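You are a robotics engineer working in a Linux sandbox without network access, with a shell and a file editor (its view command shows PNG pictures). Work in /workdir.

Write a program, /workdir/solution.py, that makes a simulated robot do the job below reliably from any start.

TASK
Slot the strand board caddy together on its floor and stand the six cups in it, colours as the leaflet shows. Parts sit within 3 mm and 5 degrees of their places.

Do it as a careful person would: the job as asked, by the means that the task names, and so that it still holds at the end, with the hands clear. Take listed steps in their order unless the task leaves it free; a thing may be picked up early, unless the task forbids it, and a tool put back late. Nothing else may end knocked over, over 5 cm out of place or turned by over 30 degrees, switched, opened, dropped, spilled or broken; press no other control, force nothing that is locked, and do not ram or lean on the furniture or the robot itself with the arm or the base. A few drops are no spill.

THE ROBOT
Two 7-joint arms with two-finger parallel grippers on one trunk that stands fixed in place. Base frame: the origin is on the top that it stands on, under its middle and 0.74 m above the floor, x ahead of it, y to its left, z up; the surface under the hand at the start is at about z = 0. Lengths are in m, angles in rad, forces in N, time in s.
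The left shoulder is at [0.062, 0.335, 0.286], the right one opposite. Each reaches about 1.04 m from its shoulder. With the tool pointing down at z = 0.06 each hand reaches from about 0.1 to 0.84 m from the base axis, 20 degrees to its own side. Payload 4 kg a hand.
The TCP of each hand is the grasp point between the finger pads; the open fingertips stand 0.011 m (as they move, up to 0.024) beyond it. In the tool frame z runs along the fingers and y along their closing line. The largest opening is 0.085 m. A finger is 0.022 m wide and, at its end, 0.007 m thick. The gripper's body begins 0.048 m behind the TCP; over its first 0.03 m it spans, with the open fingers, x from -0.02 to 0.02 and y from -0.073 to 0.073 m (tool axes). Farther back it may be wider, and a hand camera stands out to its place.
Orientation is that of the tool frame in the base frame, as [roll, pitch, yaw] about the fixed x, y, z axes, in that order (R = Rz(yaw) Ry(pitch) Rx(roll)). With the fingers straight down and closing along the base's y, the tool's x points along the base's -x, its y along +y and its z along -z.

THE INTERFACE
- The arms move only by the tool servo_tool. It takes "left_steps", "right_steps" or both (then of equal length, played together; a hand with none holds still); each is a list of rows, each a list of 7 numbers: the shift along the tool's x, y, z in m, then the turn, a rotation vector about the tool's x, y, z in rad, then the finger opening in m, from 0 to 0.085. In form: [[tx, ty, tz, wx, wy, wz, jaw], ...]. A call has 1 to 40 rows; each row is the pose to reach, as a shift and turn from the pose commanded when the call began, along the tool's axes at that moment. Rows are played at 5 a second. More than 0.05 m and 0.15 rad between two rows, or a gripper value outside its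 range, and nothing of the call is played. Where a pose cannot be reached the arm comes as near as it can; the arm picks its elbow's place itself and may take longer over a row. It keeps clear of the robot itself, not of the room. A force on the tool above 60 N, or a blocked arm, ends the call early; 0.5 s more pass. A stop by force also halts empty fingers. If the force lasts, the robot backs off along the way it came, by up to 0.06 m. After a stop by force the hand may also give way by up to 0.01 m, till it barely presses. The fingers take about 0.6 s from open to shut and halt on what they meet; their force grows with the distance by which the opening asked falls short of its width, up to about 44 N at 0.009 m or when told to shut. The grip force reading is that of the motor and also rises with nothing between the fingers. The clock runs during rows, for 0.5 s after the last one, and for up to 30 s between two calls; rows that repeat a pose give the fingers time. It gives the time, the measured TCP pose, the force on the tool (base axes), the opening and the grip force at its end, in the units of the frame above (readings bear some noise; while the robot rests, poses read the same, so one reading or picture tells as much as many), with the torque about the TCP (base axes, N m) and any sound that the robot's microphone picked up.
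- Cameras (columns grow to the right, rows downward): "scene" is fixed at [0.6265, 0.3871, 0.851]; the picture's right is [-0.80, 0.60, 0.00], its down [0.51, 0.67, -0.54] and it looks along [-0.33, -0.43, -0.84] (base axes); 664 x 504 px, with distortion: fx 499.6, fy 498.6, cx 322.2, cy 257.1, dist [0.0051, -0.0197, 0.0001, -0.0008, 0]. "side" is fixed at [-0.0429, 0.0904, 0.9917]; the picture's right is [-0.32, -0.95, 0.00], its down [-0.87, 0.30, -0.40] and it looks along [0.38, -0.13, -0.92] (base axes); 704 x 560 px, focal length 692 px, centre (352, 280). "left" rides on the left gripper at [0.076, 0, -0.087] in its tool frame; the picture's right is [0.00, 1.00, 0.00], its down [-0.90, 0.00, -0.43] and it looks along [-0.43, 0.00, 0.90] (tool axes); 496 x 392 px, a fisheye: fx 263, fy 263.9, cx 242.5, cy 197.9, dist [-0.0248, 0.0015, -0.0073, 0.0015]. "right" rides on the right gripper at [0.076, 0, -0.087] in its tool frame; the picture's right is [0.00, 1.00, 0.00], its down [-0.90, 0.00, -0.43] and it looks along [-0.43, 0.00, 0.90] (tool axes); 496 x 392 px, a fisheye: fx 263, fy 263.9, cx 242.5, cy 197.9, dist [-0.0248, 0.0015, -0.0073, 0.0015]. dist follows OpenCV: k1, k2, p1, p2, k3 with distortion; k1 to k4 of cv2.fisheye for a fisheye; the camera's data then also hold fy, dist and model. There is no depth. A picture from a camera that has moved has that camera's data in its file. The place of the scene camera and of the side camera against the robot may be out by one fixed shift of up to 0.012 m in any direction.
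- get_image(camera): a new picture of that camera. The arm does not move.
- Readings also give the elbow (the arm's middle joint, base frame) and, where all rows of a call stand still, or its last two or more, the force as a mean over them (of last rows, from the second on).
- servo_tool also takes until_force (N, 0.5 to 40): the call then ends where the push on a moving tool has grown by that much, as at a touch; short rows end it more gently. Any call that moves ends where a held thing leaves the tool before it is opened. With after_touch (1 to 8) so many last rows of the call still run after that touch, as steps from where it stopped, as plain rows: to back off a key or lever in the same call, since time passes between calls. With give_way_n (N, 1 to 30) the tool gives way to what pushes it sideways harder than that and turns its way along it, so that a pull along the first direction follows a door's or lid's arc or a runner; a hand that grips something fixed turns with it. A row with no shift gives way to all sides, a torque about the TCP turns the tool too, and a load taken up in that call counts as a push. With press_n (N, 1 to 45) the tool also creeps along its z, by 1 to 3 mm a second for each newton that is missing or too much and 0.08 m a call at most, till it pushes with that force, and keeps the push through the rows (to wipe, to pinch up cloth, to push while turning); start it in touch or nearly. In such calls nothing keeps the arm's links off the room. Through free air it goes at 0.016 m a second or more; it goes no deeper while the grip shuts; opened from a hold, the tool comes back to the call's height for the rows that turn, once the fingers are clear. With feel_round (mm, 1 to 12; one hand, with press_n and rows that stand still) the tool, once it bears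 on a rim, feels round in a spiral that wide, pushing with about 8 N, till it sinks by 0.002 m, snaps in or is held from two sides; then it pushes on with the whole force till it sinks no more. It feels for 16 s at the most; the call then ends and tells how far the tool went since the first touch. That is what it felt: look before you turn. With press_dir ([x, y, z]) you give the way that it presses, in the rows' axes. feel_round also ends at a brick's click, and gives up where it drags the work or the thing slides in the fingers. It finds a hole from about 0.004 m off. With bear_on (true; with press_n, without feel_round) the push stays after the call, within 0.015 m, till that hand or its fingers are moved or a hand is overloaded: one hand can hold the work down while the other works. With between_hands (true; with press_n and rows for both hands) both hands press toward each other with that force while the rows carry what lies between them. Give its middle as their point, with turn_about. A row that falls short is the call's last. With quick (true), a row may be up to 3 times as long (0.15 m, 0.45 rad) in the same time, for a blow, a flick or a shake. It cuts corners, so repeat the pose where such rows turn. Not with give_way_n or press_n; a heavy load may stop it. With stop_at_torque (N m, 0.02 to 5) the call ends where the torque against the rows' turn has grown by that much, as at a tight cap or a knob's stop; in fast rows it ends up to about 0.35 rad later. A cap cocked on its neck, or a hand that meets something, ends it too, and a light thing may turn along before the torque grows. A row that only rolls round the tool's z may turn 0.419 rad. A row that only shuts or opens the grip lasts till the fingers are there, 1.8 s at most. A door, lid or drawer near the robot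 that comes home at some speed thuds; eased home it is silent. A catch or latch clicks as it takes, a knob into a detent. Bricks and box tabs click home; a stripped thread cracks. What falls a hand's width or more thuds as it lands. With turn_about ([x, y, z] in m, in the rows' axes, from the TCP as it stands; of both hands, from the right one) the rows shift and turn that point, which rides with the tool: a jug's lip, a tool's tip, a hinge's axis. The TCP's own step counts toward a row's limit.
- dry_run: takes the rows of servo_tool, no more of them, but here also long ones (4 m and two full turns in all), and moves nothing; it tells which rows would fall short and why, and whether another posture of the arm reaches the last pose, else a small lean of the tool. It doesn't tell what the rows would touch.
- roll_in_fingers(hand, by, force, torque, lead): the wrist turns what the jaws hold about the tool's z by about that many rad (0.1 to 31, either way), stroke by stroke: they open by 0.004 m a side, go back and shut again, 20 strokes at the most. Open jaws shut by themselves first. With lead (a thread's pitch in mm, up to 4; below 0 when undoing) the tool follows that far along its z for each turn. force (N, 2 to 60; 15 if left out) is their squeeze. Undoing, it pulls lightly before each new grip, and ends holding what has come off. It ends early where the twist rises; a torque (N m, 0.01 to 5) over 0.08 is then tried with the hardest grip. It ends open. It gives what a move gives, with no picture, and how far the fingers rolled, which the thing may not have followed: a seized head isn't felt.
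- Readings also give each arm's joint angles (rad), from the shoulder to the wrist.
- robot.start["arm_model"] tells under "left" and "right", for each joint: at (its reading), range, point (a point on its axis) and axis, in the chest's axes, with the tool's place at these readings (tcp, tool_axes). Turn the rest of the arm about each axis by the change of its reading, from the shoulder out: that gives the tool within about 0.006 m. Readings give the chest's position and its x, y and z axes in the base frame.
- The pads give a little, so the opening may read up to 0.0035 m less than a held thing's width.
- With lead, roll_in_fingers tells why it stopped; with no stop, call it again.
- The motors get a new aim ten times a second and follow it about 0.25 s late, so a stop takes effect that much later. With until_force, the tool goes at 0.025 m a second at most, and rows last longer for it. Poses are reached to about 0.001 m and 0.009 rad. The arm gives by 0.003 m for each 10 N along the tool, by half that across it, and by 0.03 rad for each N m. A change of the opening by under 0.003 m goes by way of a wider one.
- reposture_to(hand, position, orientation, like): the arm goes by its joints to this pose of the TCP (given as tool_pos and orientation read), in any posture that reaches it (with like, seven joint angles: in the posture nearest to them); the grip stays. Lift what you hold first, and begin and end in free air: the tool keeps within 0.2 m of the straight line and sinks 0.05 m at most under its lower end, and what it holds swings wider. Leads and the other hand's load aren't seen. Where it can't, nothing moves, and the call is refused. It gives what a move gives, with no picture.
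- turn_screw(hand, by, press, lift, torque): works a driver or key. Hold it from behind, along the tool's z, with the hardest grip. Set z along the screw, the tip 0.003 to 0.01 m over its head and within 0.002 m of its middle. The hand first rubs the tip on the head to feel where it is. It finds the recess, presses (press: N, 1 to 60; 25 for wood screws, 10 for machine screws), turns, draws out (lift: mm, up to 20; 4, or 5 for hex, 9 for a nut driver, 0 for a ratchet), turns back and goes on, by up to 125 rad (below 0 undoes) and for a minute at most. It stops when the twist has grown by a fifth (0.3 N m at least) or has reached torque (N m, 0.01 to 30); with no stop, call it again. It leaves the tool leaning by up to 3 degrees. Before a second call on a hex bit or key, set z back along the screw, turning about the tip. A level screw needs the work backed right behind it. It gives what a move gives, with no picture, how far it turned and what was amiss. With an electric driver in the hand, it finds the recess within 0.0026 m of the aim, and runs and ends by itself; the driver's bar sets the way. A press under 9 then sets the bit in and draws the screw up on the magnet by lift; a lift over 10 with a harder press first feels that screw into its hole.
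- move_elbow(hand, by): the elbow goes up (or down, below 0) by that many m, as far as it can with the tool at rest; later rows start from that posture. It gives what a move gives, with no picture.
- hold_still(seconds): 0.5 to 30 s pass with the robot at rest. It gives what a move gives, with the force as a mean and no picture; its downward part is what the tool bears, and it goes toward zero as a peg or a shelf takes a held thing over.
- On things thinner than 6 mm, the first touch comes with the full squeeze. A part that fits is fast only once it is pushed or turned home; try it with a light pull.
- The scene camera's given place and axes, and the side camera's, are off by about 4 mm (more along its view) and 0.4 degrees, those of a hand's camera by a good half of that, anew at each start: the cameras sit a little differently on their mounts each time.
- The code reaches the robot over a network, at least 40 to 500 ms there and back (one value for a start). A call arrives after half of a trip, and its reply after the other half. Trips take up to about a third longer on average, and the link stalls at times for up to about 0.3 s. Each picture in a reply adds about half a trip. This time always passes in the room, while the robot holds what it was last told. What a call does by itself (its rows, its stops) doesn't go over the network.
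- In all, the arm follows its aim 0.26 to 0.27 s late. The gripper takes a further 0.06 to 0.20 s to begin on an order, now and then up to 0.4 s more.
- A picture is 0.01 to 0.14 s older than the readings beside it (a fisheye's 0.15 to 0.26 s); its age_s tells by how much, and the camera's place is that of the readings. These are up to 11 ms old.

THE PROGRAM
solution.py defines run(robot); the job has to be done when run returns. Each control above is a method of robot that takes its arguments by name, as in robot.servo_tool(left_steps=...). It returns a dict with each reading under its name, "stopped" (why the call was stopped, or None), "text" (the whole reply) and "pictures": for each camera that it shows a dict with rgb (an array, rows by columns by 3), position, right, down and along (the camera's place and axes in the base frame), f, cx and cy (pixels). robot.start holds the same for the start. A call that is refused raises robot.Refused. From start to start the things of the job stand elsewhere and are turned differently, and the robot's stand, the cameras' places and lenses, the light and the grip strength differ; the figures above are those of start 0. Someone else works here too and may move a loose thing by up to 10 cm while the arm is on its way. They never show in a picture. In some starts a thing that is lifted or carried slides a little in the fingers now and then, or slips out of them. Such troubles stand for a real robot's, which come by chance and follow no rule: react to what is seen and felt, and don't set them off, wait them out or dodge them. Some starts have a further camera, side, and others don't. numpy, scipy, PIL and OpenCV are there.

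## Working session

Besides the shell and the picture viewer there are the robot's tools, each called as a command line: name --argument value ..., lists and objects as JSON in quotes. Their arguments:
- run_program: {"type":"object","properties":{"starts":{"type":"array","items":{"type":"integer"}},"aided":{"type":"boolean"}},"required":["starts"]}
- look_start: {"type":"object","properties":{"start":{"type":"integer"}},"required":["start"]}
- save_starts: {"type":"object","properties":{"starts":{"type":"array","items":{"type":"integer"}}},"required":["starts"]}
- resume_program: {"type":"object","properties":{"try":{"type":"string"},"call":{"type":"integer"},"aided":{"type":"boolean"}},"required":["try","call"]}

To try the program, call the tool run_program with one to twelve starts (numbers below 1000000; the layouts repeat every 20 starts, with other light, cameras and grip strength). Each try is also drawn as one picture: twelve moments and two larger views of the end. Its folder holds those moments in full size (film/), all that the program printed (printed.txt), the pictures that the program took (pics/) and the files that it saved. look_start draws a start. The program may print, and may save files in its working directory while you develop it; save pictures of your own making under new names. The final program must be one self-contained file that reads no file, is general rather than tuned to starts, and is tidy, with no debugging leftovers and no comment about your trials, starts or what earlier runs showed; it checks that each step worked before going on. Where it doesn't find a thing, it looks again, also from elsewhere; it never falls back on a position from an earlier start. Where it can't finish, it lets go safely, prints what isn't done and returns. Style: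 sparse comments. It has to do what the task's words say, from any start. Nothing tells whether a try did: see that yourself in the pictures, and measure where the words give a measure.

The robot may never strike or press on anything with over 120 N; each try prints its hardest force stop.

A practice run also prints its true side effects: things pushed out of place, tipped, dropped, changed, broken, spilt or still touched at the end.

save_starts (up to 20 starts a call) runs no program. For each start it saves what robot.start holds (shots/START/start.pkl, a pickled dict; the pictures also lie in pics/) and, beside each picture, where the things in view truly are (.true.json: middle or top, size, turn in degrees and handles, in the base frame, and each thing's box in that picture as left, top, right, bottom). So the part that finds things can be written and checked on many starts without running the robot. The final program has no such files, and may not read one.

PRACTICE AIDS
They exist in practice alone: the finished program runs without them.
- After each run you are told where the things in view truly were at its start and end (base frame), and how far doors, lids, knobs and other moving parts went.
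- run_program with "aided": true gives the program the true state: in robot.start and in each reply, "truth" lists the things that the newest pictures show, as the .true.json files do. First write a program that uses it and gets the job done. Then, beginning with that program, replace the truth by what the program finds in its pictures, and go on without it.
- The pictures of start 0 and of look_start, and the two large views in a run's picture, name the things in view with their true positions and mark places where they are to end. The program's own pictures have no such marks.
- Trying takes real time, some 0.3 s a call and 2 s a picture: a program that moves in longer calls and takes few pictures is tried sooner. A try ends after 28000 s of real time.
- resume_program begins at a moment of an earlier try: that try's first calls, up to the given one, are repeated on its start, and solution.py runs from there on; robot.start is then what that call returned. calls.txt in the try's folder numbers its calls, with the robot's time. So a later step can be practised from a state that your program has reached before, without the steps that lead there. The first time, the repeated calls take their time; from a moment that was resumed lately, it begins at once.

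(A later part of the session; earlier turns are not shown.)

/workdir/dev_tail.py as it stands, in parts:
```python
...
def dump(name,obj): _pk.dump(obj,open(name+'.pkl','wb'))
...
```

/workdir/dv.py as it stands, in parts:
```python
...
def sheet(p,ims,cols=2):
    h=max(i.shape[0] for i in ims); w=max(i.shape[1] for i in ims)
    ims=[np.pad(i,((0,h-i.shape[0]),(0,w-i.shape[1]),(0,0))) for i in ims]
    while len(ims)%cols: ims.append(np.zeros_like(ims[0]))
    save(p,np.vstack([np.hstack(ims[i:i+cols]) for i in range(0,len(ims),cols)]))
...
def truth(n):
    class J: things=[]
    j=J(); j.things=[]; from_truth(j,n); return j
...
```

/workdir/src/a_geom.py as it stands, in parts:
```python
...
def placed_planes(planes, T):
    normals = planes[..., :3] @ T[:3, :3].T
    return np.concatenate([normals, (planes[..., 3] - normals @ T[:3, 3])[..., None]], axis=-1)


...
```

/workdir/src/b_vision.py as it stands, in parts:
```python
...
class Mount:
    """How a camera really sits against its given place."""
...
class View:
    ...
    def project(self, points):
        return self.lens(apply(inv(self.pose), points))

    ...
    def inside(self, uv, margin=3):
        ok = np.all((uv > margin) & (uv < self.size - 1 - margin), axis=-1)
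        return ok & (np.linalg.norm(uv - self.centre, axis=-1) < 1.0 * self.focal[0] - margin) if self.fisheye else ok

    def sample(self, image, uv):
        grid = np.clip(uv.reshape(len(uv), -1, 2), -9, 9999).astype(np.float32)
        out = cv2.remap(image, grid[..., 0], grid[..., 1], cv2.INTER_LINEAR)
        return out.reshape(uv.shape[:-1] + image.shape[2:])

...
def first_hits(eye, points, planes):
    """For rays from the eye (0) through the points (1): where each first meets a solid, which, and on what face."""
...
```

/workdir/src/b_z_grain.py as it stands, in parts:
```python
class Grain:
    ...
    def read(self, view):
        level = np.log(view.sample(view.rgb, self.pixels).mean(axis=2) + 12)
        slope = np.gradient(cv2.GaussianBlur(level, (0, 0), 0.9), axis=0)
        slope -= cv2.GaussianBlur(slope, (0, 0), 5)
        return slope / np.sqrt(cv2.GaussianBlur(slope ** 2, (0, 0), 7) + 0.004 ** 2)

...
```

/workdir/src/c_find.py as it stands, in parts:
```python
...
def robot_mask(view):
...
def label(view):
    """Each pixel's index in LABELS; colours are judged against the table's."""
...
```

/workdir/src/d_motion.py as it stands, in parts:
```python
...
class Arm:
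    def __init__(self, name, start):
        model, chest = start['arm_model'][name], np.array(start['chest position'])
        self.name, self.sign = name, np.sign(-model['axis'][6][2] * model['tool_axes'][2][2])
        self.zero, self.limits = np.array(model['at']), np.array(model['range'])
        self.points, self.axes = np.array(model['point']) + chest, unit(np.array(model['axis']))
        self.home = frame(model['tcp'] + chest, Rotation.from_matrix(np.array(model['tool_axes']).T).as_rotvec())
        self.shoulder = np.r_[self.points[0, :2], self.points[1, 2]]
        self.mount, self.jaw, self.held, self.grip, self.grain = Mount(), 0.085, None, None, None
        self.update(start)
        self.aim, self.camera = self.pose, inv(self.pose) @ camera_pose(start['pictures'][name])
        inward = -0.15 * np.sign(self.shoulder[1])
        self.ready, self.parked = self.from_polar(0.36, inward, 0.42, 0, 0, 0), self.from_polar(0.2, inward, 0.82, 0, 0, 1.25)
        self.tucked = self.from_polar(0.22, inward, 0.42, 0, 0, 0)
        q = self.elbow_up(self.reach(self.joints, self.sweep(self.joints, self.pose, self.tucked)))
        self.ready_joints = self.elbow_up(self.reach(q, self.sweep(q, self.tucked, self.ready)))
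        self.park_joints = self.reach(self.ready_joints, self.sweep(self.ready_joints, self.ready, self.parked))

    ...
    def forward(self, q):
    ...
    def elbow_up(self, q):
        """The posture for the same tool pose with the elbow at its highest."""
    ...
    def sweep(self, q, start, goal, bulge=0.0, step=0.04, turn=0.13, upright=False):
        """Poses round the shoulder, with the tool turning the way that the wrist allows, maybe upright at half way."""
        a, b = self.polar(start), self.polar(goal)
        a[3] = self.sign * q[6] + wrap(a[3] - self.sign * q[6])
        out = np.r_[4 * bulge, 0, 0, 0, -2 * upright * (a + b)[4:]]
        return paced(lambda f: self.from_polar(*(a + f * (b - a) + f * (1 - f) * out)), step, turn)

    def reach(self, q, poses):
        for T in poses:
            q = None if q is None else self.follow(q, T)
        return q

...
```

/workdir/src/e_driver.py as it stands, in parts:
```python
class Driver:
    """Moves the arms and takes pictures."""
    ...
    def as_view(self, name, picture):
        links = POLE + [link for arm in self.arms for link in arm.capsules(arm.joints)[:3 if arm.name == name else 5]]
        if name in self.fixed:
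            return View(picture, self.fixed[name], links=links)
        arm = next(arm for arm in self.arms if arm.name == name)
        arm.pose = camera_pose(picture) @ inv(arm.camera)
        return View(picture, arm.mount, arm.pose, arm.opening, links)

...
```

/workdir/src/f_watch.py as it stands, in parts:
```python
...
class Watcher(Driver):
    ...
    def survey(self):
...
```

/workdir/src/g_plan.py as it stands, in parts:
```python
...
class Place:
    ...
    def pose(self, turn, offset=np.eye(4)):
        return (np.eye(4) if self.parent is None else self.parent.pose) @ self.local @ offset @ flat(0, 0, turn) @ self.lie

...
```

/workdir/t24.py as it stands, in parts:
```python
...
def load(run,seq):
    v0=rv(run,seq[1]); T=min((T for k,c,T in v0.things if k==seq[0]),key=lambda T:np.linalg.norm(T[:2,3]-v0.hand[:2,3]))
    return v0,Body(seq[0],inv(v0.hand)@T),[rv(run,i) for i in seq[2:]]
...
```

```bash
cd /workdir; cat src/c_find.py
```

```text
# ---------------------------------------------------------------- finding things

LABELS = ('unseen', 'table', 'rack', 'wood', 'white', 'red', 'yellow', 'blue', 'other')
CELL = 0.004


def robot_mask(view):
    mask = np.zeros(view.rgb.shape[:2], np.uint8)
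    back = inv(view.pose)
    for a, b, radius in view.links:
        for p in apply(back, np.linspace(a, b, 16)):
            span = np.linalg.norm(p)
            if span > radius + 0.02 and p[2] > 0.3 * span:
                stretch = 1.1 if view.fisheye else (span / p[2]) ** 1.5
                size = view.focal[0] * stretch * np.tan(np.arcsin((radius + 0.01) / span))
                cv2.circle(mask, np.int32(view.lens(p)).tolist(), int(size), 1, -1)
    if view.hand is not None:
        solids = gripper_solids(view.jaw)
        for corners in solids[:2] + solids[5:]:
            p = apply(back @ view.hand, np.vstack([corners, (corners + np.roll(corners, 1, axis=0)) / 2]))
            cv2.fillConvexPoly(mask, cv2.convexHull(np.int32(view.lens(p))), 1)
    pixels = np.stack(np.meshgrid(*map(np.arange, view.size)), axis=-1)
    return (cv2.dilate(mask, np.ones((9, 9))) > 0) | ~view.inside(pixels, 1)


def label(view):
    """Each pixel's index in LABELS; colours are judged against the table's."""
    if view.labels is None:
        smooth = cv2.GaussianBlur(view.rgb, (0, 0), 0.8)
        level = np.log(smooth + 8)
        tint = level[..., ::2] - level[..., 1:2]
        unseen = robot_mask(view) | (smooth.max(axis=2) < 14)
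        if view.mount.tint is None:
            uv = view.project(np.array(list(itertools.product(np.arange(0.05, 0.65, 0.01), np.arange(-0.55, 0.45, 0.01), [0]))))
            seen = view.sample(tint, uv[view.inside(uv)])
            green = np.minimum(-seen[:, 0], 0.03 - seen[:, 1])
            view.mount.tint = np.median(seen[green > np.quantile(green, 0.75)], axis=0)
            for _ in range(6):
                view.mount.tint = seen[np.argsort(np.linalg.norm(seen - view.mount.tint, axis=1))[:len(seen) // 4]].mean(axis=0)
        a, b = np.moveaxis(tint - view.mount.tint, -1, 0)
        table = np.hypot(a + 0.01, b - 0.01) < 0.085
        unseen |= table & (smooth[..., 2] > 248)
        pale = (a > 0.05) & (a < 0.37) & (b > -0.37) & (b < 0.13)
        bright = smooth[..., 0] > min(1.25 * np.median(np.r_[smooth[..., 0][table & ~unseen], 120]), 235)
        view.labels = np.select(
            [unseen, table, np.hypot(a + 0.06, b - 0.17) < 0.09, pale & (a - b > 0.17), pale & bright,
             (a > 0.4) & (b > 0.1 - 0.25 * a), (b < -0.37) & (a < 0.45 - 0.15 * b), (b > 0.26) & (a < 0.08)], range(8), 8).astype(np.uint8)
    return view.labels


def labels_at(view, points):
    u, v = np.moveaxis(np.clip(np.rint(view.project(points)), 0, view.size - 1).astype(int), -1, 0)
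    return label(view)[v, u]


def worth(rest=-1.0, **values):
    return np.array([0] + [values.get(name, rest) for name in LABELS[1:]], np.float32)


LOOKS_LIKE = {'wood': worth(-0.2, wood=1, white=0.8, table=-1), 'rack': worth(-0.6, rack=1, wood=0, white=0),
              'paper': worth(0.45, white=1, table=-1, rack=-1, other=0),
              **{c: worth(-0.6, table=-1, **{c: 1}) for c in COLOURS}}


def likeness(views, bodies, scene):
    """The share of the things' expected pixels that have their colour, and the share of them that is in sight."""
    corners = np.vstack([apply(b.pose, b.shape.corners) for b in bodies])
    middle = (corners.min(axis=0) + corners.max(axis=0)) / 2
    marks = np.linspace(-1, 1, 50) * np.linalg.norm(corners - middle, axis=1).max()
    everything = bodies + [b for b in scene if b not in bodies]
    planes = np.concatenate([placed_planes(b.shape.planes, b.pose) for b in everything])
    owner = np.concatenate([[i] * len(b.shape.planes) for i, b in enumerate(everything)])
    fits = np.array([LOOKS_LIKE[b.colour] > 0.5 for b in bodies])
    good = seen = sight = 0
    for view in views:
        eye = view.pose[:3, 3]
        points = middle + np.stack(np.meshgrid(marks, marks), axis=-1).reshape(-1, 2) @ np.linalg.svd([middle - eye])[2][1:]
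        points = points[np.isfinite(first_hits(eye, points, planes[owner < len(bodies)])[0])]
        labels = labels_at(view, points)
        first = owner[first_hits(eye, points, planes)[1]]
        use = (first < len(bodies)) & (labels > 0)
        good, seen = good + fits[first[use], labels[use]].sum(), seen + use.sum()
        sight = max(sight, use.sum() / max(len(use), 1))
    return good / max(seen, 1), sight


class Chart:
    """Views laid over one another on level planes above a part of the table."""

    def __init__(self, views, low=(-0.15, -0.95), high=(0.95, 0.85)):
        self.views, self.planes = views, {}
        self.grid = np.stack(np.meshgrid(*(np.arange(a, b, CELL) for a, b in zip(low, high))), axis=-1)

    def evidence(self, z, values):
        if z not in self.planes:
            points = np.dstack([self.grid, np.full(self.grid.shape[:2], z)])
            self.planes[z] = np.array([labels_at(view, points) for view in self.views])
        return values[self.planes[z]].sum(axis=0) / ((self.planes[z] > 0).sum(axis=0) + 0.3).astype(np.float32)

    def bare(self):
        return self.evidence(0.0, worth(-0.25, table=1)) > 0.1

    def guesses(self, body, levels, yaws, count):
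        """Likely places of a thing that keeps its height and lean: (score, pose), the best first."""
        rest = shift(*-body.pose[:2, 3]) @ body.pose
        size = np.linalg.norm(apply(rest, body.shape.corners)[:, :2], axis=1).max()
        reach = int((size + 0.03) / CELL)
        cells = np.stack(np.meshgrid(*[CELL * np.arange(-reach, reach + 1)] * 2), axis=-1)
        values = LOOKS_LIKE[body.colour]
        maps = [self.evidence(z, values) for z in levels] + [self.evidence(levels[0], worth(0, table=1) - (values > 0.5))]
        planes = placed_planes(body.shape.planes, rest)
        outside = [gaps(planes, np.insert(cells.reshape(-1, 2), 2, z, axis=1)).reshape(cells.shape[:2]) for z in levels]
        parts = [gap < 0.001 for gap in outside] + [(outside[0] > 0.006) & (outside[0] < 0.026)]
        shares = [0.6 / len(levels)] * len(levels) + [0.4]
        parts = [np.float32(share * part / part.sum()) for share, part in zip(shares, parts)]
        best, best_yaw = np.full(self.grid.shape[:2], -9, np.float32), np.zeros(self.grid.shape[:2])
        for yaw in yaws:
            turn = cv2.getRotationMatrix2D((reach, reach), -np.degrees(yaw), 1)
            score = sum(cv2.filter2D(image, -1, cv2.warpAffine(part, turn, part.shape), borderType=cv2.BORDER_CONSTANT)
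                        for image, part in zip(maps, parts))
            best_yaw[score > best], best = yaw, np.maximum(best, score)
        found = []
        for _ in range(count):
            at = np.unravel_index(best.argmax(), best.shape)
            found.append((best[at], flat(*self.grid[at], best_yaw[at]) @ rest))
            best[np.linalg.norm(self.grid - self.grid[at], axis=-1) < 1.2 * size] = -9
        return found


def read_pattern(views, leaflet):
    """The colours in the leaflet's picture from above: two rows of three squares, 37 mm apart."""
    across, up = np.meshgrid(np.arange(-0.23, 0.23, 0.002), np.arange(0.33, -0.02, -0.002))
    face = apply(leaflet.pose, np.dstack([across, up * 0.589, up * 0.808]))
    readings = []
    for view in views:
        labels = labels_at(view, face)
        shares = np.array([cv2.blur(np.float32(labels == LABELS.index(c)), (7, 7)) for c in COLOURS])
        squares = np.array([np.roll(shares, (-18 * row, -int(18.5 * column)), axis=(1, 2)) for row in (0, 1) for column in (0, 1, 2)])
        between = np.roll(shares.sum(axis=0), (-9, -9), axis=(0, 1)) + np.roll(shares.sum(axis=0), (-9, -28), axis=(0, 1))
        score = squares.max(axis=1).min(axis=0) - between / 2
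        row, column = np.unravel_index(score.argmax(), score.shape)
        reading = tuple(COLOURS[i] for i in squares[:, :, row, column].argmax(axis=1))
        if score.max() > 0.5 and sorted(reading) == sorted(2 * COLOURS):
            readings.append(reading)
    return max(readings, key=readings.count, default=None)


LEVELS = {'floor': [0.011], 'rack': [0.021], 'cup': [0.058, 0.03, 0.005], 'leaflet': [0.002, 0.08]}
SYMMETRY = {'floor': np.pi, 'rack': np.pi / 2, 'cup': np.pi / 2}


def standing_guesses(chart, body, count):
    step = 0.1 if body.kind == 'cup' else 0.04
    yaws = np.arange(-0.28, 0.29, 0.035) if body.kind == 'leaflet' else np.arange(-0.5, 0.5, step / SYMMETRY[body.kind]) * SYMMETRY[body.kind]
    return chart.guesses(body, LEVELS[body.kind], yaws, count)


class Findings:
    """The kit and its surroundings as the first views show them."""

    def __init__(self, views):
        chart = Chart(views)
        self.missing, self.leaflets, self.cups, self.pattern = [], [], [], None
        self.floor = Body('floor', shift(z=FLOOR_TOP))
        self.rack = Body('rack', np.eye(4), colour='rack')
        self.boards = [Body(kind, rack_slot(i, kind), self.rack) for i, kind in enumerate(RACK_ORDER)]
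        for body, least in ((self.floor, 0.6), (self.rack, 0.3)):
            score, body.local = standing_guesses(chart, body, 1)[0]
            self.missing += [str(body)] * int(score < least)
        turns = [self.rack.local @ flat(0, 0, k * np.pi / 2) for k in range(4)]
        self.rack.local = max(turns, key=lambda T: likeness(views, [Body('handle', T @ self.boards[-1].local)], [])[0])
        for colour in COLOURS:
            for score, T in standing_guesses(chart, Body('cup', np.eye(4), colour=colour), 2):
                self.cups.append(Body('cup', T, colour=colour))
                self.missing += [f'{colour} cup'] * int(score < 0.42 or likeness(views, self.cups[-1:], [])[0] < 0.55)
        for score, T in standing_guesses(chart, Body('leaflet', flat(0, 0, -np.pi / 2), colour='paper'), 3):
            leaflet = Body('leaflet', T, colour='paper')
            if score > 0.2 and likeness(views, [leaflet], [])[0] > 0.42 and all(apart(T, b.pose)[0] > 0.4 for b in self.leaflets):
                self.leaflets.append(leaflet)
                self.pattern = self.pattern or read_pattern(views, leaflet)
        self.missing += ['colour pattern'] * (self.pattern is None)
        bare = chart.bare()
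        self.table = np.array([chart.grid[0, bare.sum(axis=0) > 25, 0].max(), chart.grid[bare.sum(axis=1) > 50, 0, 1].max()]) - 0.015
        for body in [self.floor, self.rack] + self.cups:
            corners = apply(body.pose, body.shape.corners)[:, :2]
            outline = corners + 0.015 * unit(corners - body.pose[:2, 3])
            bare = cv2.fillConvexPoly(np.uint8(bare), cv2.convexHull(np.int32((outline - chart.grid[0, 0]) / CELL)), 1)
        self.corner, self.elbow_room = chart.grid[0, 0], CELL * cv2.distanceTransform(bare, cv2.DIST_L2, 5)

    def bare_round(self, x, y):
        """How far the table is bare round a point, the kit's own parts aside."""
        column, row = np.clip(np.int32((np.array([x, y]) - self.corner) / CELL), 0, np.array(self.elbow_room.shape[::-1]) - 1)
        return self.elbow_room[row, column]
```

save_starts --starts '[32,35,36,40,41,42,43,44,45,46,47,48,49,50,51,52,53,54,55,56]'

```text
shots/32: start.pkl, pics/000_scene.true.json, pics/000_right.true.json, pics/000_left.true.json, pics/000_side.true.json
shots/35: start.pkl, pics/000_scene.true.json, pics/000_right.true.json, pics/000_left.true.json, pics/000_side.true.json
shots/36: start.pkl, pics/000_scene.true.json, pics/000_right.true.json, pics/000_left.true.json, pics/000_side.true.json
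shots/40: start.pkl, pics/000_scene.true.json, pics/000_right.true.json, pics/000_left.true.json, pics/000_side.true.json
shots/41: start.pkl, pics/000_scene.true.json, pics/000_right.true.json, pics/000_left.true.json, pics/000_side.true.json
shots/42: start.pkl, pics/000_scene.true.json, pics/000_right.true.json, pics/000_left.true.json, pics/000_side.true.json
shots/43: start.pkl, pics/000_scene.true.json, pics/000_right.true.json, pics/000_left.true.json, pics/000_side.true.json
shots/44: start.pkl, pics/000_scene.true.json, pics/000_right.true.json, pics/000_left.true.json, pics/000_side.true.json
shots/45: start.pkl, pics/000_scene.true.json, pics/000_right.true.json, pics/000_left.true.json, pics/000_side.true.json
shots/46: start.pkl, pics/000_scene.true.json, pics/000_right.true.json, pics/000_left.true.json, pics/000_side.true.json
shots/47: start.pkl, pics/000_scene.true.json, pics/000_right.true.json, pics/000_left.true.json, pics/000_side.true.json
shots/48: start.pkl, pics/000_scene.true.json, pics/000_right.true.json, pics/000_left.true.json, pics/000_side.true.json
shots/49: start.pkl, pics/000_scene.true.json, pics/000_right.true.json, pics/000_left.true.json, pics/000_side.true.json
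shots/50: start.pkl, pics/000_scene.true.json, pics/000_right.true.json, pics/000_left.true.json, pics/000_side.true.json
shots/51: start.pkl, pics/000_scene.true.json, pics/000_right.true.json, pics/000_left.true.json, pics/000_side.true.json
shots/52: start.pkl, pics/000_scene.true.json, pics/000_right.true.json, pics/000_left.true.json, pics/000_side.true.json
shots/53: start.pkl, pics/000_scene.true.json, pics/000_right.true.json, pics/000_left.true.json, pics/000_side.true.json
shots/54: start.pkl, pics/000_scene.true.json, pics/000_right.true.json, pics/000_left.true.json, pics/000_side.true.json
shots/55: start.pkl, pics/000_scene.true.json, pics/000_right.true.json, pics/000_left.true.json, pics/000_side.true.json
shots/56: start.pkl, pics/000_scene.true.json, pics/000_right.true.json, pics/000_left.true.json, pics/000_side.true.json
```

```bash
cd /workdir; cat dv.py | head -40; ls runs/020_start35/pics | head -30
```

```text
# dev helpers: load the sources and draw fits
import glob, pickle, json, time, sys
exec(''.join(open(f).read() for f in sorted(glob.glob('/workdir/src/*.py'))))
np.set_printoptions(suppress=True, linewidth=200)
def save(p,im): cv2.imwrite(p,np.ascontiguousarray(np.clip(im,0,255).astype(np.uint8)[...,::-1]))
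def old_view(path,hand,mount):
    r,l=pickle.load(open(path,'rb')); T=frame(l[hand+'_tool_pos'],Rotation.from_euler('xyz',l[hand+'_orientation']).as_rotvec())
    return View(r['pictures'][hand],mount,T,l[hand+'_opening']),l
def draw(view,fit=None,scale=2,bodies=(),crop=None):
    im=cv2.resize(view.rgb,None,fx=scale,fy=scale,interpolation=cv2.INTER_CUBIC).clip(0,255).astype(np.uint8)
    def dot(p,c): cv2.circle(im,tuple(np.int32(((p+0.5)*scale-0.5)*16).tolist()),16,c,-1,cv2.LINE_AA,4)
    for v,b,e in (fit.found if fit else []):
        if v is not view: continue
        p,r=fit.residual(v,b,e)
        for q,rr,w in zip(v.lens(p),r,e[3]): dot(q,(0,255,0) if abs(rr)<1 and w>0.15 else (255,0,255))
    for b in bodies:
        for q in view.project(apply(b.pose,b.shape.samples[:,0])): dot(np.clip(q,-50,2000),(255,0,0))
    return im if crop is None else im[int(crop[1]*scale):int(crop[3]*scale),int(crop[0]*scale):int(crop[2]*scale)]
def sheet(p,ims,cols=2):
    h=max(i.shape[0] for i in ims); w=max(i.shape[1] for i in ims)
    ims=[np.pad(i,((0,h-i.shape[0]),(0,w-i.shape[1]),(0,0))) for i in ims]
    while len(ims)%cols: ims.append(np.zeros_like(ims[0]))
    save(p,np.vstack([np.hstack(ims[i:i+cols]) for i in range(0,len(ims),cols)]))
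def mm(T): t=twist(T); return np.round(np.r_[t[:3]*1000,t[3:]*1000],1)
def loadview(p):
    d=pickle.load(open(p,'rb')); m=Mount(); m.local=d['mount']; m.tint=d.get('tint'); v=View(d['pic'],m,d['hand'],d['jaw'],d.get('links',())); v.things=d.get('things'); return v
def rv(run,i): return loadview(glob.glob('/workdir/runs/%s*/view%03d.pkl'%(run,i))[0])
exec(open('/workdir/dev_tail.py').read().split('def from_truth')[1].split('def which_start')[0].join(['def from_truth','']))
def truth(n):
    class J: things=[]
    j=J(); j.things=[]; from_truth(j,n); return j
def start_views(n):
    st=pickle.load(open('/workdir/shots/%d/start.pkl'%n,'rb')); arms=[Arm(k,st) for k in('left','right')]
    vs=[View(st['pictures'][a.name],a.mount,a.pose) for a in arms]+[View(st['pictures'][k],Mount()) for k in st['pictures'] if k not in('left','right')]
    return st,arms,vs
def all_views(run,n):
    st,arms,vs=start_views(n)
    links=[c for a in arms for c in a.capsules(a.joints)]+POLE
    for v in vs: v.links=links
    if run:
000_left.json
000_left.png
000_right.json
000_right.png
000_scene.json
000_scene.png
000_side.json
000_side.png
008_right.json
008_right.png
011_right.json
011_right.png
015_left.json
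015_left.png
018_left.json
018_left.png
019_scene.json
019_scene.png
020_side.json
020_side.png
023_right.json
023_right.png
025_right.json
025_right.png
028_left.json
028_left.png
030_left.json
030_left.png
031_scene.json
031_scene.png
```

```bash
cd /workdir; cat > t45.py <<'E'
exec(open('dv.py').read())
PAL=np.array([(0,0,0),(0,150,0),(60,90,130),(200,160,90),(255,255,255),(255,0,0),(255,255,0),(0,0,255),(120,120,120)],np.uint8)
def survey_views(run):
    out=[]; mounts={}
    for d in pickle.load(open(glob.glob('runs/%s/survey.pkl'%run)[0],'rb')):
        key=(d['pic']['rgb'].shape,None if d['hand'] is None else tuple(np.round(d['tint'],4)))
        m=mounts.setdefault(key,Mount()); out.append(View(d['pic'],m,d['hand'],d['jaw'],d['links']))
    return out
if __name__=='__main__':
    vs=survey_views(sys.argv[1]); ims=[]
    for i in map(int,sys.argv[2:]):
        v=vs[i]; s=480/v.rgb.shape[1]
        ims+=[cv2.resize(v.rgb,None,fx=s,fy=s),cv2.resize(PAL[label(v)],None,fx=s,fy=s,interpolation=0)]
    print([(i,v.rgb.shape[1],None if v.mount.tint is None else v.mount.tint.round(2).tolist()) for i,v in enumerate(vs[:10])])
    sheet('v/a.png',ims,4)
E
python3 t45.py 020_start35 0 1 2 3 4 5 6 7
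```

```text
[(0, 664, [-0.09000000357627869, -0.15000000596046448]), (1, 496, [-0.10999999940395355, -0.12999999523162842]), (2, 496, [-0.05000000074505806, -0.12999999523162842]), (3, 704, [-0.25, 0.03999999910593033]), (4, 496, [-0.10999999940395355, -0.12999999523162842]), (5, 496, [-0.10999999940395355, -0.12999999523162842]), (6, 496, [-0.05000000074505806, -0.12999999523162842]), (7, 496, [-0.05000000074505806, -0.12999999523162842]), (8, 664, [-0.09000000357627869, -0.15000000596046448]), (9, 704, [-0.25, 0.03999999910593033])]
```

View /workdir/v/a.png

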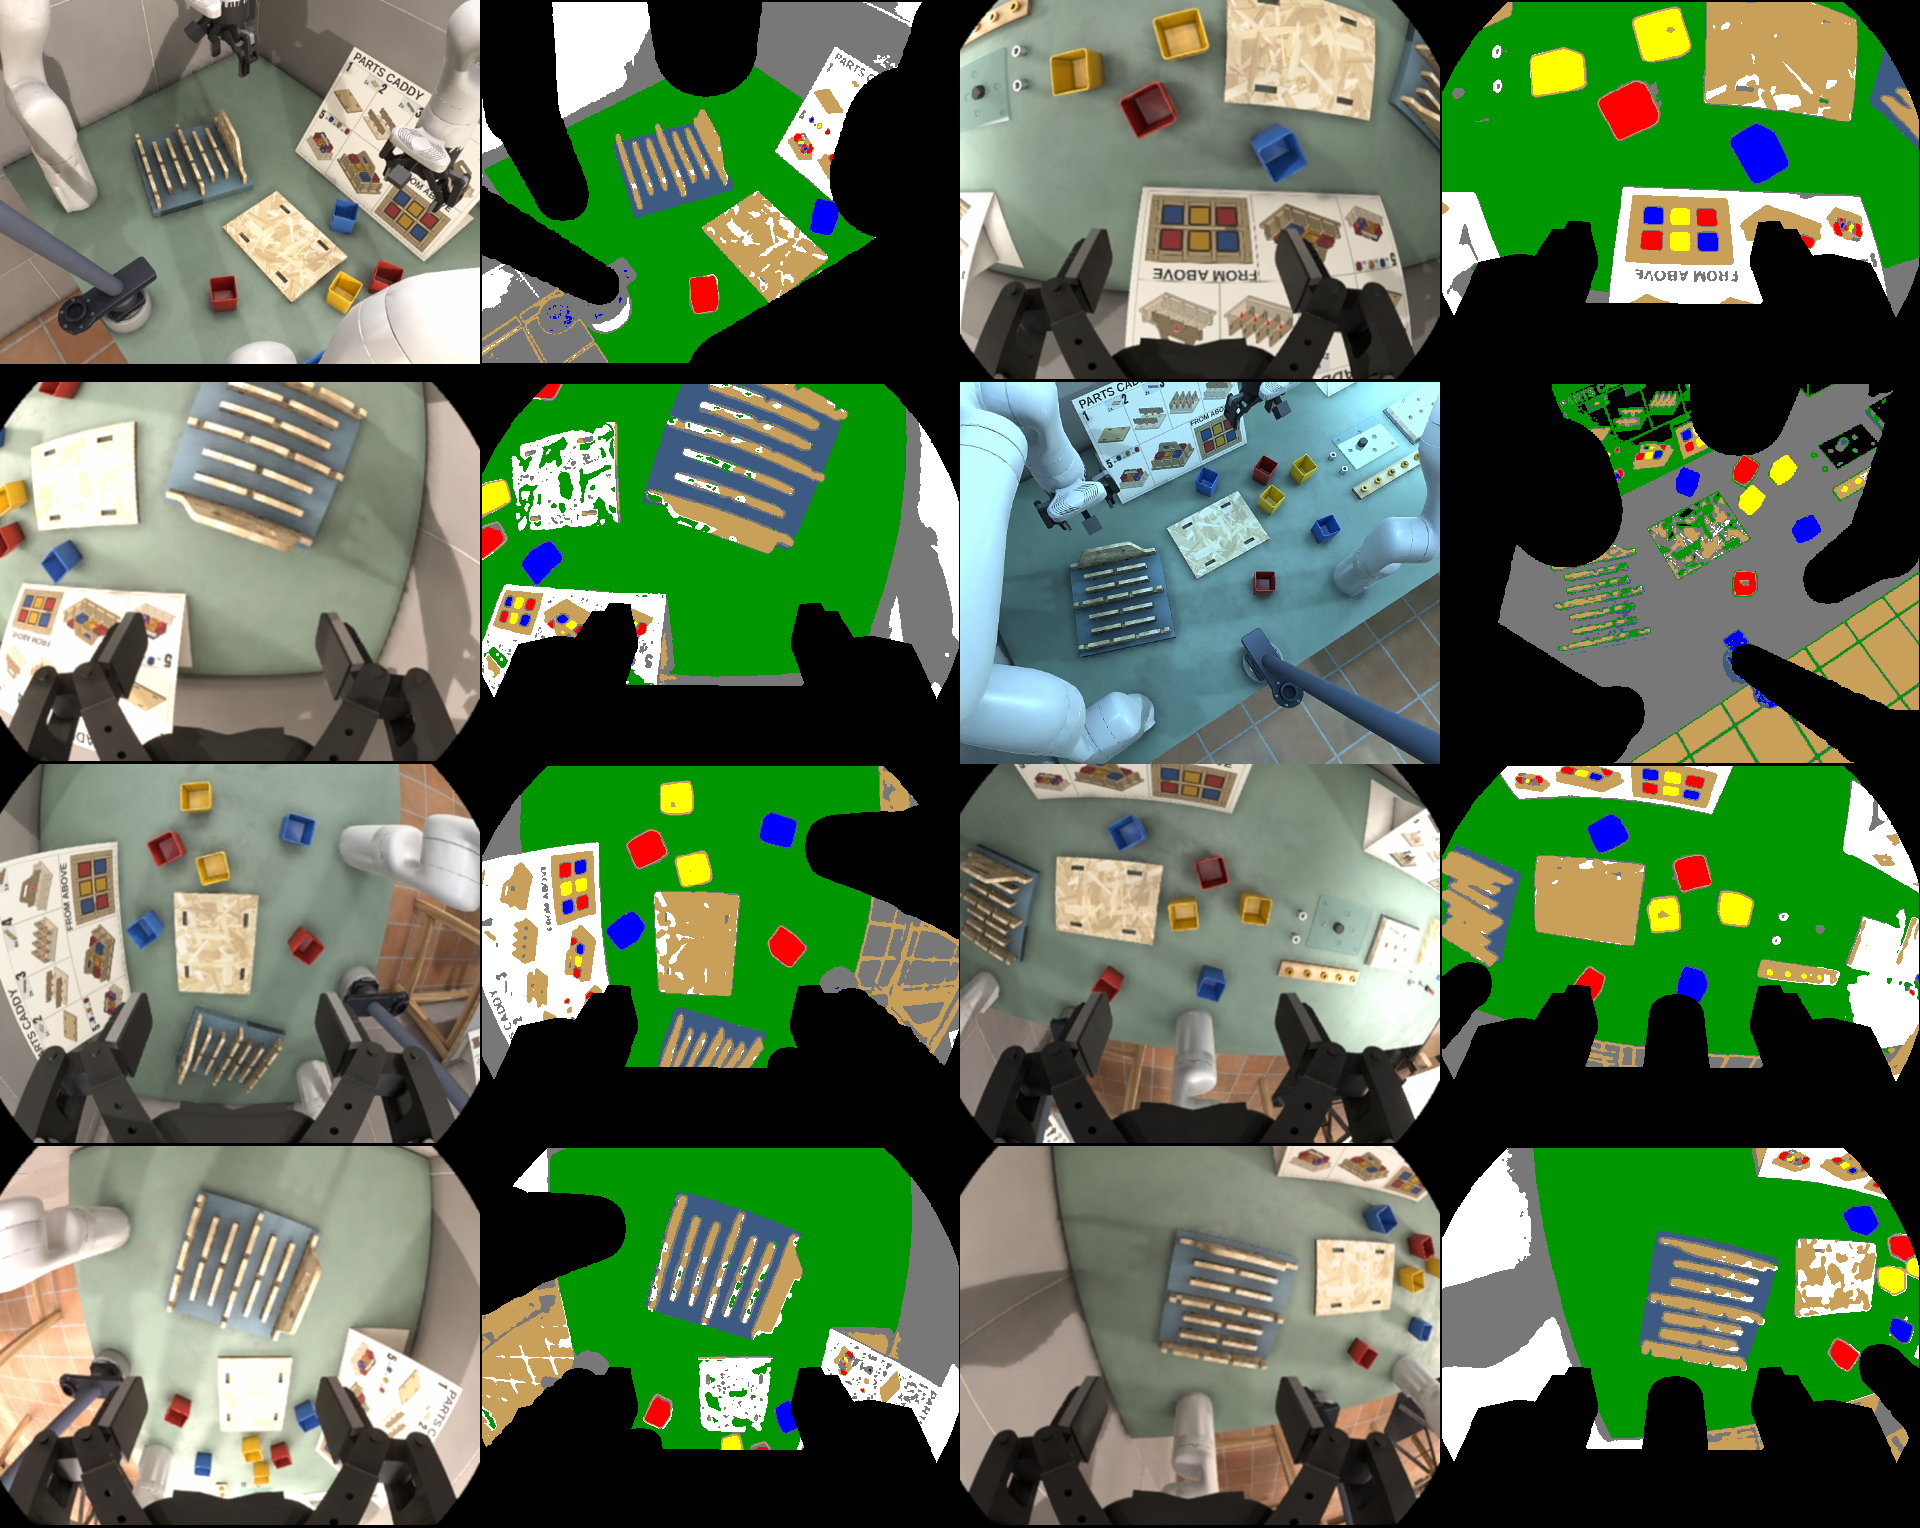

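save_starts --starts '[57,58,59,60,61,62,63,64,65,66,67,68,69,70,71,72,73,74,75,76]'

```text
shots/57: start.pkl, pics/000_scene.true.json, pics/000_right.true.json, pics/000_left.true.json, pics/000_side.true.json
shots/58: start.pkl, pics/000_scene.true.json, pics/000_right.true.json, pics/000_left.true.json, pics/000_side.true.json
shots/59: start.pkl, pics/000_scene.true.json, pics/000_right.true.json, pics/000_left.true.json, pics/000_side.true.json
shots/60: start.pkl, pics/000_scene.true.json, pics/000_right.true.json, pics/000_left.true.json, pics/000_side.true.json
shots/61: start.pkl, pics/000_scene.true.json, pics/000_right.true.json, pics/000_left.true.json, pics/000_side.true.json
shots/62: start.pkl, pics/000_scene.true.json, pics/000_right.true.json, pics/000_left.true.json, pics/000_side.true.json
shots/63: start.pkl, pics/000_scene.true.json, pics/000_right.true.json, pics/000_left.true.json, pics/000_side.true.json
shots/64: start.pkl, pics/000_scene.true.json, pics/000_right.true.json, pics/000_left.true.json, pics/000_side.true.json
shots/65: start.pkl, pics/000_scene.true.json, pics/000_right.true.json, pics/000_left.true.json, pics/000_side.true.json
shots/66: start.pkl, pics/000_scene.true.json, pics/000_right.true.json, pics/000_left.true.json, pics/000_side.true.json
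shots/67: start.pkl, pics/000_scene.true.json, pics/000_right.true.json, pics/000_left.true.json, pics/000_side.true.json
shots/68: start.pkl, pics/000_scene.true.json, pics/000_right.true.json, pics/000_left.true.json, pics/000_side.true.json
shots/69: start.pkl, pics/000_scene.true.json, pics/000_right.true.json, pics/000_left.true.json, pics/000_side.true.json
shots/70: start.pkl, pics/000_scene.true.json, pics/000_right.true.json, pics/000_left.true.json, pics/000_side.true.json
shots/71: start.pkl, pics/000_scene.true.json, pics/000_right.true.json, pics/000_left.true.json, pics/000_side.true.json
shots/72: start.pkl, pics/000_scene.true.json, pics/000_right.true.json, pics/000_left.true.json, pics/000_side.true.json
shots/73: start.pkl, pics/000_scene.true.json, pics/000_right.true.json, pics/000_left.true.json, pics/000_side.true.json
shots/74: start.pkl, pics/000_scene.true.json, pics/000_right.true.json, pics/000_left.true.json, pics/000_side.true.json
shots/75: start.pkl, pics/000_scene.true.json, pics/000_right.true.json, pics/000_left.true.json, pics/000_side.true.json
shots/76: start.pkl, pics/000_scene.true.json, pics/000_right.true.json, pics/000_left.true.json, pics/000_side.true.json
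```

save_starts --starts '[77,78,79,80,81,82,83,84,85,86,87,88,89,90,91,92,93,94,95,96]'

```text
shots/77: start.pkl, pics/000_scene.true.json, pics/000_right.true.json, pics/000_left.true.json, pics/000_side.true.json
shots/78: start.pkl, pics/000_scene.true.json, pics/000_right.true.json, pics/000_left.true.json, pics/000_side.true.json
shots/79: start.pkl, pics/000_scene.true.json, pics/000_right.true.json, pics/000_left.true.json, pics/000_side.true.json
shots/80: start.pkl, pics/000_scene.true.json, pics/000_right.true.json, pics/000_left.true.json, pics/000_side.true.json
shots/81: start.pkl, pics/000_scene.true.json, pics/000_right.true.json, pics/000_left.true.json, pics/000_side.true.json
shots/82: start.pkl, pics/000_scene.true.json, pics/000_right.true.json, pics/000_left.true.json, pics/000_side.true.json
shots/83: start.pkl, pics/000_scene.true.json, pics/000_right.true.json, pics/000_left.true.json, pics/000_side.true.json
shots/84: start.pkl, pics/000_scene.true.json, pics/000_right.true.json, pics/000_left.true.json, pics/000_side.true.json
shots/85: start.pkl, pics/000_scene.true.json, pics/000_right.true.json, pics/000_left.true.json, pics/000_side.true.json
shots/86: start.pkl, pics/000_scene.true.json, pics/000_right.true.json, pics/000_left.true.json, pics/000_side.true.json
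shots/87: start.pkl, pics/000_scene.true.json, pics/000_right.true.json, pics/000_left.true.json, pics/000_side.true.json
shots/88: start.pkl, pics/000_scene.true.json, pics/000_right.true.json, pics/000_left.true.json, pics/000_side.true.json
shots/89: start.pkl, pics/000_scene.true.json, pics/000_right.true.json, pics/000_left.true.json, pics/000_side.true.json
shots/90: start.pkl, pics/000_scene.true.json, pics/000_right.true.json, pics/000_left.true.json, pics/000_side.true.json
shots/91: start.pkl, pics/000_scene.true.json, pics/000_right.true.json, pics/000_left.true.json, pics/000_side.true.json
shots/92: start.pkl, pics/000_scene.true.json, pics/000_right.true.json, pics/000_left.true.json, pics/000_side.true.json
shots/93: start.pkl, pics/000_scene.true.json, pics/000_right.true.json, pics/000_left.true.json, pics/000_side.true.json
shots/94: start.pkl, pics/000_scene.true.json, pics/000_right.true.json, pics/000_left.true.json, pics/000_side.true.json
shots/95: start.pkl, pics/000_scene.true.json, pics/000_right.true.json, pics/000_left.true.json, pics/000_side.true.json
shots/96: start.pkl, pics/000_scene.true.json, pics/000_right.true.json, pics/000_left.true.json, pics/000_side.true.json
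```

save_starts --starts '[97,98,99,100,101,102,103,104,105,106,107,108,109,110,111,112,113,114,115,116]'

```text
shots/97: start.pkl, pics/000_scene.true.json, pics/000_right.true.json, pics/000_left.true.json, pics/000_side.true.json
shots/98: start.pkl, pics/000_scene.true.json, pics/000_right.true.json, pics/000_left.true.json, pics/000_side.true.json
shots/99: start.pkl, pics/000_scene.true.json, pics/000_right.true.json, pics/000_left.true.json, pics/000_side.true.json
shots/100: start.pkl, pics/000_scene.true.json, pics/000_right.true.json, pics/000_left.true.json, pics/000_side.true.json
shots/101: start.pkl, pics/000_scene.true.json, pics/000_right.true.json, pics/000_left.true.json, pics/000_side.true.json
shots/102: start.pkl, pics/000_scene.true.json, pics/000_right.true.json, pics/000_left.true.json, pics/000_side.true.json
shots/103: start.pkl, pics/000_scene.true.json, pics/000_right.true.json, pics/000_left.true.json, pics/000_side.true.json
shots/104: start.pkl, pics/000_scene.true.json, pics/000_right.true.json, pics/000_left.true.json, pics/000_side.true.json
shots/105: start.pkl, pics/000_scene.true.json, pics/000_right.true.json, pics/000_left.true.json, pics/000_side.true.json
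shots/106: start.pkl, pics/000_scene.true.json, pics/000_right.true.json, pics/000_left.true.json, pics/000_side.true.json
shots/107: start.pkl, pics/000_scene.true.json, pics/000_right.true.json, pics/000_left.true.json, pics/000_side.true.json
shots/108: start.pkl, pics/000_scene.true.json, pics/000_right.true.json, pics/000_left.true.json, pics/000_side.true.json
shots/109: start.pkl, pics/000_scene.true.json, pics/000_right.true.json, pics/000_left.true.json, pics/000_side.true.json
shots/110: start.pkl, pics/000_scene.true.json, pics/000_right.true.json, pics/000_left.true.json, pics/000_side.true.json
shots/111: start.pkl, pics/000_scene.true.json, pics/000_right.true.json, pics/000_left.true.json, pics/000_side.true.json
shots/112: start.pkl, pics/000_scene.true.json, pics/000_right.true.json, pics/000_left.true.json, pics/000_side.true.json
shots/113: start.pkl, pics/000_scene.true.json, pics/000_right.true.json, pics/000_left.true.json, pics/000_side.true.json
shots/114: start.pkl, pics/000_scene.true.json, pics/000_right.true.json, pics/000_left.true.json, pics/000_side.true.json
shots/115: start.pkl, pics/000_scene.true.json, pics/000_right.true.json, pics/000_left.true.json, pics/000_side.true.json
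shots/116: start.pkl, pics/000_scene.true.json, pics/000_right.true.json, pics/000_left.true.json, pics/000_side.true.json
```

save_starts --starts '[117,118,119,120,121,122,123,124,125,126,127,128,129,130,131,132,133,134,135,136]'

```text
shots/117: start.pkl, pics/000_scene.true.json, pics/000_right.true.json, pics/000_left.true.json, pics/000_side.true.json
shots/118: start.pkl, pics/000_scene.true.json, pics/000_right.true.json, pics/000_left.true.json, pics/000_side.true.json
shots/119: start.pkl, pics/000_scene.true.json, pics/000_right.true.json, pics/000_left.true.json, pics/000_side.true.json
shots/120: start.pkl, pics/000_scene.true.json, pics/000_right.true.json, pics/000_left.true.json, pics/000_side.true.json
shots/121: start.pkl, pics/000_scene.true.json, pics/000_right.true.json, pics/000_left.true.json, pics/000_side.true.json
shots/122: start.pkl, pics/000_scene.true.json, pics/000_right.true.json, pics/000_left.true.json, pics/000_side.true.json
shots/123: start.pkl, pics/000_scene.true.json, pics/000_right.true.json, pics/000_left.true.json, pics/000_side.true.json
shots/124: start.pkl, pics/000_scene.true.json, pics/000_right.true.json, pics/000_left.true.json, pics/000_side.true.json
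shots/125: start.pkl, pics/000_scene.true.json, pics/000_right.true.json, pics/000_left.true.json, pics/000_side.true.json
shots/126: start.pkl, pics/000_scene.true.json, pics/000_right.true.json, pics/000_left.true.json, pics/000_side.true.json
shots/127: start.pkl, pics/000_scene.true.json, pics/000_right.true.json, pics/000_left.true.json, pics/000_side.true.json
shots/128: start.pkl, pics/000_scene.true.json, pics/000_right.true.json, pics/000_left.true.json, pics/000_side.true.json
shots/129: start.pkl, pics/000_scene.true.json, pics/000_right.true.json, pics/000_left.true.json, pics/000_side.true.json
shots/130: start.pkl, pics/000_scene.true.json, pics/000_right.true.json, pics/000_left.true.json, pics/000_side.true.json
shots/131: start.pkl, pics/000_scene.true.json, pics/000_right.true.json, pics/000_left.true.json, pics/000_side.true.json
shots/132: start.pkl, pics/000_scene.true.json, pics/000_right.true.json, pics/000_left.true.json, pics/000_side.true.json
shots/133: start.pkl, pics/000_scene.true.json, pics/000_right.true.json, pics/000_left.true.json, pics/000_side.true.json
shots/134: start.pkl, pics/000_scene.true.json, pics/000_right.true.json, pics/000_left.true.json, pics/000_side.true.json
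shots/135: start.pkl, pics/000_scene.true.json, pics/000_right.true.json, pics/000_left.true.json, pics/000_side.true.json
shots/136: start.pkl, pics/000_scene.true.json, pics/000_right.true.json, pics/000_left.true.json, pics/000_side.true.json
```

```bash
cd /workdir; cat > t46.py <<'E'
exec(open('dv.py').read())
import os
N=sorted(int(d) for d in os.listdir('shots'))
rows=[]
for n in N:
    st=pickle.load(open('shots/%d/start.pkl'%n,'rb'))
    for k in('left','right'):
        q=np.array(st[k+'_joint angles'])
        try:
            a=Arm(k,st); bad='' if a.park_joints is not None else 'NOPARK'
            pj=a.park_joints
        except Exception as e: bad='EXC'; pj=None
        rows.append((n,k,q,st[k+'_tool_pos'],st[k+'_orientation'],bad,pj,st['chest position'],st['arm_model'][k]['point'][0],st[k+'_elbow']))
for k in('left','right'):
    R=[r for r in rows if r[1]==k]
    for i,name in((2,'q'),(3,'pos'),(7,'chest'),(8,'base'),(9,'elbow')):
        A=np.array([r[i] for r in R]); print(k,name,A.min(0).round(2),A.max(0).round(2))
    A=np.array([r[6] for r in R if r[6] is not None]); print('park',A.min(0).round(2),A.max(0).round(2))
    print('ori',np.unique(np.round(np.abs([r[4] for r in R]),1),axis=0))
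for r in rows:
    if r[5] or r[2][1]<0.0 or r[0] in(32,36): print(r[0],r[1],r[2].round(2),np.round(r[3],2),np.round(r[9],2),r[5])
E
OMP_NUM_THREADS=1 python3 t46.py
```

```text
left q [-0.99  0.07 -1.34  0.49 -0.19  1.17 -2.79] [0.94 0.87 0.48 1.72 0.69 1.82 2.87]
left pos [ 0.17 -0.09  0.24] [0.54 0.78 0.35]
left chest [-0.   -0.    0.29] [0.   0.   0.29]
left base [ 0.06  0.33 -0.13] [ 0.06  0.33 -0.13]
left elbow [0.08 0.11 0.56] [0.31 0.49 0.71]
park [ 0.21 -0.08  0.05  0.91  0.01  1.06 -0.02] [ 0.39 -0.08  0.19  0.91  0.05  1.06 -0.  ]
ori [[3.1 0.  3.1]]
right q [-1.4  -0.74 -1.6   1.28 -0.58  1.2  -2.67] [2.11 0.78 1.6  1.85 0.78 1.66 2.63]
right pos [ 0.25 -0.75  0.24] [0.54 0.06 0.35]
right chest [-0.   -0.    0.29] [0.   0.   0.29]
right base [ 0.06 -0.33 -0.13] [ 0.06 -0.33 -0.13]
right elbow [ 0.07 -0.59  0.59] [ 0.3  -0.16  0.71]
park [-2.77 -0.08 -2.86  0.9  -0.24  1.06 -0.02] [2.79 0.1  2.85 0.92 0.05 1.08 0.15]
ori [[3.1 0.  3.1]]
4 right [ 1.95 -0.57  1.17  1.81  0.52  1.57  2.29] [ 0.35 -0.29  0.34] [ 0.15 -0.53  0.65] 
32 left [ 0.75  0.87  0.07  0.68 -0.06  1.59  2.44] [ 0.54 -0.09  0.25] [0.3  0.11 0.56] 
32 right [ 0.08  0.26  0.69  1.66 -0.17  1.28 -2.5 ] [ 0.42 -0.5   0.29] [ 0.17 -0.33  0.69] 
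36 left [ 0.19  0.61 -0.54  1.12  0.3   1.48  2.47] [0.54 0.09 0.3 ] [0.3  0.29 0.63] 
36 right [-0.87  0.76 -1.6   1.74  0.77  1.46  2.3 ] [ 0.44 -0.32  0.26] [ 0.24 -0.56  0.59] NOPARK
42 right [ 1.89 -0.68  1.26  1.75  0.65  1.62  2.47] [ 0.39 -0.37  0.33] [ 0.15 -0.57  0.61] 
46 right [ 1.88 -0.68  1.25  1.74  0.64  1.63  2.48] [ 0.39 -0.38  0.33] [ 0.15 -0.57  0.62] 
62 right [ 1.92 -0.7   1.33  1.83  0.68  1.52  2.44] [ 0.4  -0.37  0.29] [ 0.16 -0.57  0.61] 
67 right [ 1.94 -0.7   1.32  1.79  0.67  1.56  2.43] [ 0.4  -0.37  0.3 ] [ 0.17 -0.58  0.61] 
76 right [-0.81  0.75 -1.55  1.72  0.76  1.45  2.29] [ 0.45 -0.3   0.25] [ 0.25 -0.54  0.6 ] NOPARK
80 right [-0.81  0.78 -1.55  1.75  0.78  1.43  2.27] [ 0.45 -0.31  0.24] [ 0.25 -0.55  0.59] NOPARK
84 right [ 2.03 -0.66  1.35  1.68  0.65  1.62  2.44] [ 0.42 -0.35  0.33] [ 0.18 -0.56  0.62] 
87 right [ 1.86 -0.64  1.26  1.7   0.6   1.65  2.52] [ 0.39 -0.38  0.35] [ 0.14 -0.57  0.63] 
95 right [-0.78  0.74 -1.52  1.7   0.75  1.44  2.3 ] [ 0.45 -0.3   0.26] [ 0.25 -0.54  0.6 ] NOPARK
96 right [-0.77  0.74 -1.52  1.7   0.75  1.44  2.3 ] [ 0.46 -0.3   0.26] [ 0.25 -0.53  0.6 ] NOPARK
100 right [-0.78  0.71 -1.52  1.66  0.71  1.48  2.33] [ 0.46 -0.3   0.27] [ 0.24 -0.53  0.61] NOPARK
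102 right [ 1.87 -0.73  1.2   1.77  0.67  1.66  2.43] [ 0.39 -0.38  0.33] [ 0.15 -0.59  0.61] 
110 right [-0.82  0.72 -1.56  1.69  0.73  1.48  2.32] [ 0.45 -0.31  0.27] [ 0.24 -0.54  0.61] NOPARK
120 right [ 2.08 -0.74  1.36  1.76  0.72  1.57  2.35] [ 0.42 -0.34  0.3 ] [ 0.2  -0.57  0.6 ] 
122 right [ 2.11 -0.55  1.29  1.75  0.52  1.56  2.27] [ 0.38 -0.26  0.34] [ 0.18 -0.51  0.65] 
126 right [ 1.99 -0.7   1.32  1.74  0.67  1.6   2.42] [ 0.41 -0.36  0.32] [ 0.17 -0.57  0.61] 
```

```bash
cd /workdir; python3 - <<'E'
p='src/d_motion.py'; s=open(p).read()
old=s[s.index("        self.tucked = self.from_polar"):s.index("        self.park_joints =")]
new="""        q = np.array([0, 0.3, 0, 1.5, 0, 1.34, 0])
        self.ready_joints = self.elbow_up(self.reach(q, self.sweep(q, self.forward(q)[0], self.ready)))
"""
s=s.replace(old,new); open(p,'w').write(s)
E
cat > t47.py <<'E'
exec(open('dv.py').read())
import os
N=sorted(int(d) for d in os.listdir('shots'))
out={}
grid=np.array(list(itertools.product(np.arange(0.05, 0.65, 0.01), np.arange(-0.55, 0.45, 0.01), [0])))
for n in N:
    st=pickle.load(open('shots/%d/start.pkl'%n,'rb'))
    class R: start=st
    d=Driver(R); j=truth(n%20)
    for name,pic in st['pictures'].items():
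        v=d.as_view(name,pic); label(v)
        smooth=cv2.GaussianBlur(v.rgb,(0,0),0.8); level=np.log(smooth+8); tint=level[...,::2]-level[...,1:2]
        uv=v.project(grid); ins=v.inside(uv); mask=robot_mask(v); ij=np.clip(np.rint(uv),0,v.size-1).astype(int); free=ins&~mask[ij[:,1],ij[:,0]]
        planes=np.concatenate([placed_planes(b.shape.planes,b.pose) for b in j.things])
        bare=free&~np.isfinite(first_hits(v.pose[:3,3],grid,planes)[0])&(grid[:,0]<0.55)&(grid[:,1]>-0.42)
        T=v.sample(tint,uv); L=v.sample(smooth,uv)
        out[n,name]=dict(true=np.median(T[bare],axis=0),est=v.mount.tint,T=T,L=L,ins=ins,free=free,bare=bare)
pickle.dump(out,open('ck/tints.pkl','wb'))
for name in('left','right','scene','side'):
    A=np.array([o['true'] for (n,k),o in out.items() if k==name]); print(name,len(A),'min',A.min(0).round(2),'max',A.max(0).round(2),'med',np.median(A,0).round(2))
for (n,k),o in out.items():
    e=np.linalg.norm(o['true']-o['est'])
    if not e<0.03: print(n,k,o['true'].round(2),o['est'].round(2),o['bare'].sum(),o['free'].sum(),o['ins'].sum())
E
OMP_NUM_THREADS=1 python3 t47.py
```

```text
left 120 min [-0.2  -0.15] max [-0. -0.] med [-0.11 -0.1 ]
right 120 min [-0.21 -0.18] max [ 0.02 -0.01] med [-0.11 -0.09]
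scene 120 min [nan nan] max [nan nan] med [nan nan]
side 120 min [-0.4  -0.18] max [-0.03  0.07] med [-0.11 -0.09]
6 left [-0.15 -0.02] [-0.18 -0.05] 1434 3213 3213
7 left [-0.12 -0.08] [-0.14 -0.11] 1056 2915 2915
12 left [-0.13 -0.09] [-0.15 -0.12] 1296 3023 3023
19 left [-0.1  -0.07] [-0.12 -0.09] 1260 2899 2899
35 side [-0.4   0.07] [-0.25  0.04] 2369 4473 6000
46 left [-0.11 -0.1 ] [-0.13 -0.12] 1245 2955 2955
52 left [-0.09 -0.09] [-0.12 -0.12] 1518 3608 3685
60 left [-0.09 -0.1 ] [-0.11 -0.12] 1041 2789 2789
66 left [-0.13 -0.1 ] [-0.15 -0.12] 1230 2805 2805
86 scene [nan nan] [-0.11 -0.11] 0 0 6000
92 left [-0.06 -0.12] [-0.08 -0.14] 1413 3326 3326
106 left [-0.05 -0.11] [-0.07 -0.14] 1274 2972 2972
124 left [-0.14 -0.1 ] [-0.16 -0.12] 1297 3251 3251
126 left [-0.09 -0.08] [-0.11 -0.11] 1269 3094 3094
126 side [-0.3   0.05] [-0.16  0.08] 1738 4144 5994
numpy/_core/fromnumeric.py:3860: RuntimeWarning: Mean of empty slice.
  return _methods._mean(a, axis=axis, dtype=dtype,
numpy/_core/_methods.py:136: RuntimeWarning: invalid value encountered in divide
  ret = um.true_divide(
```

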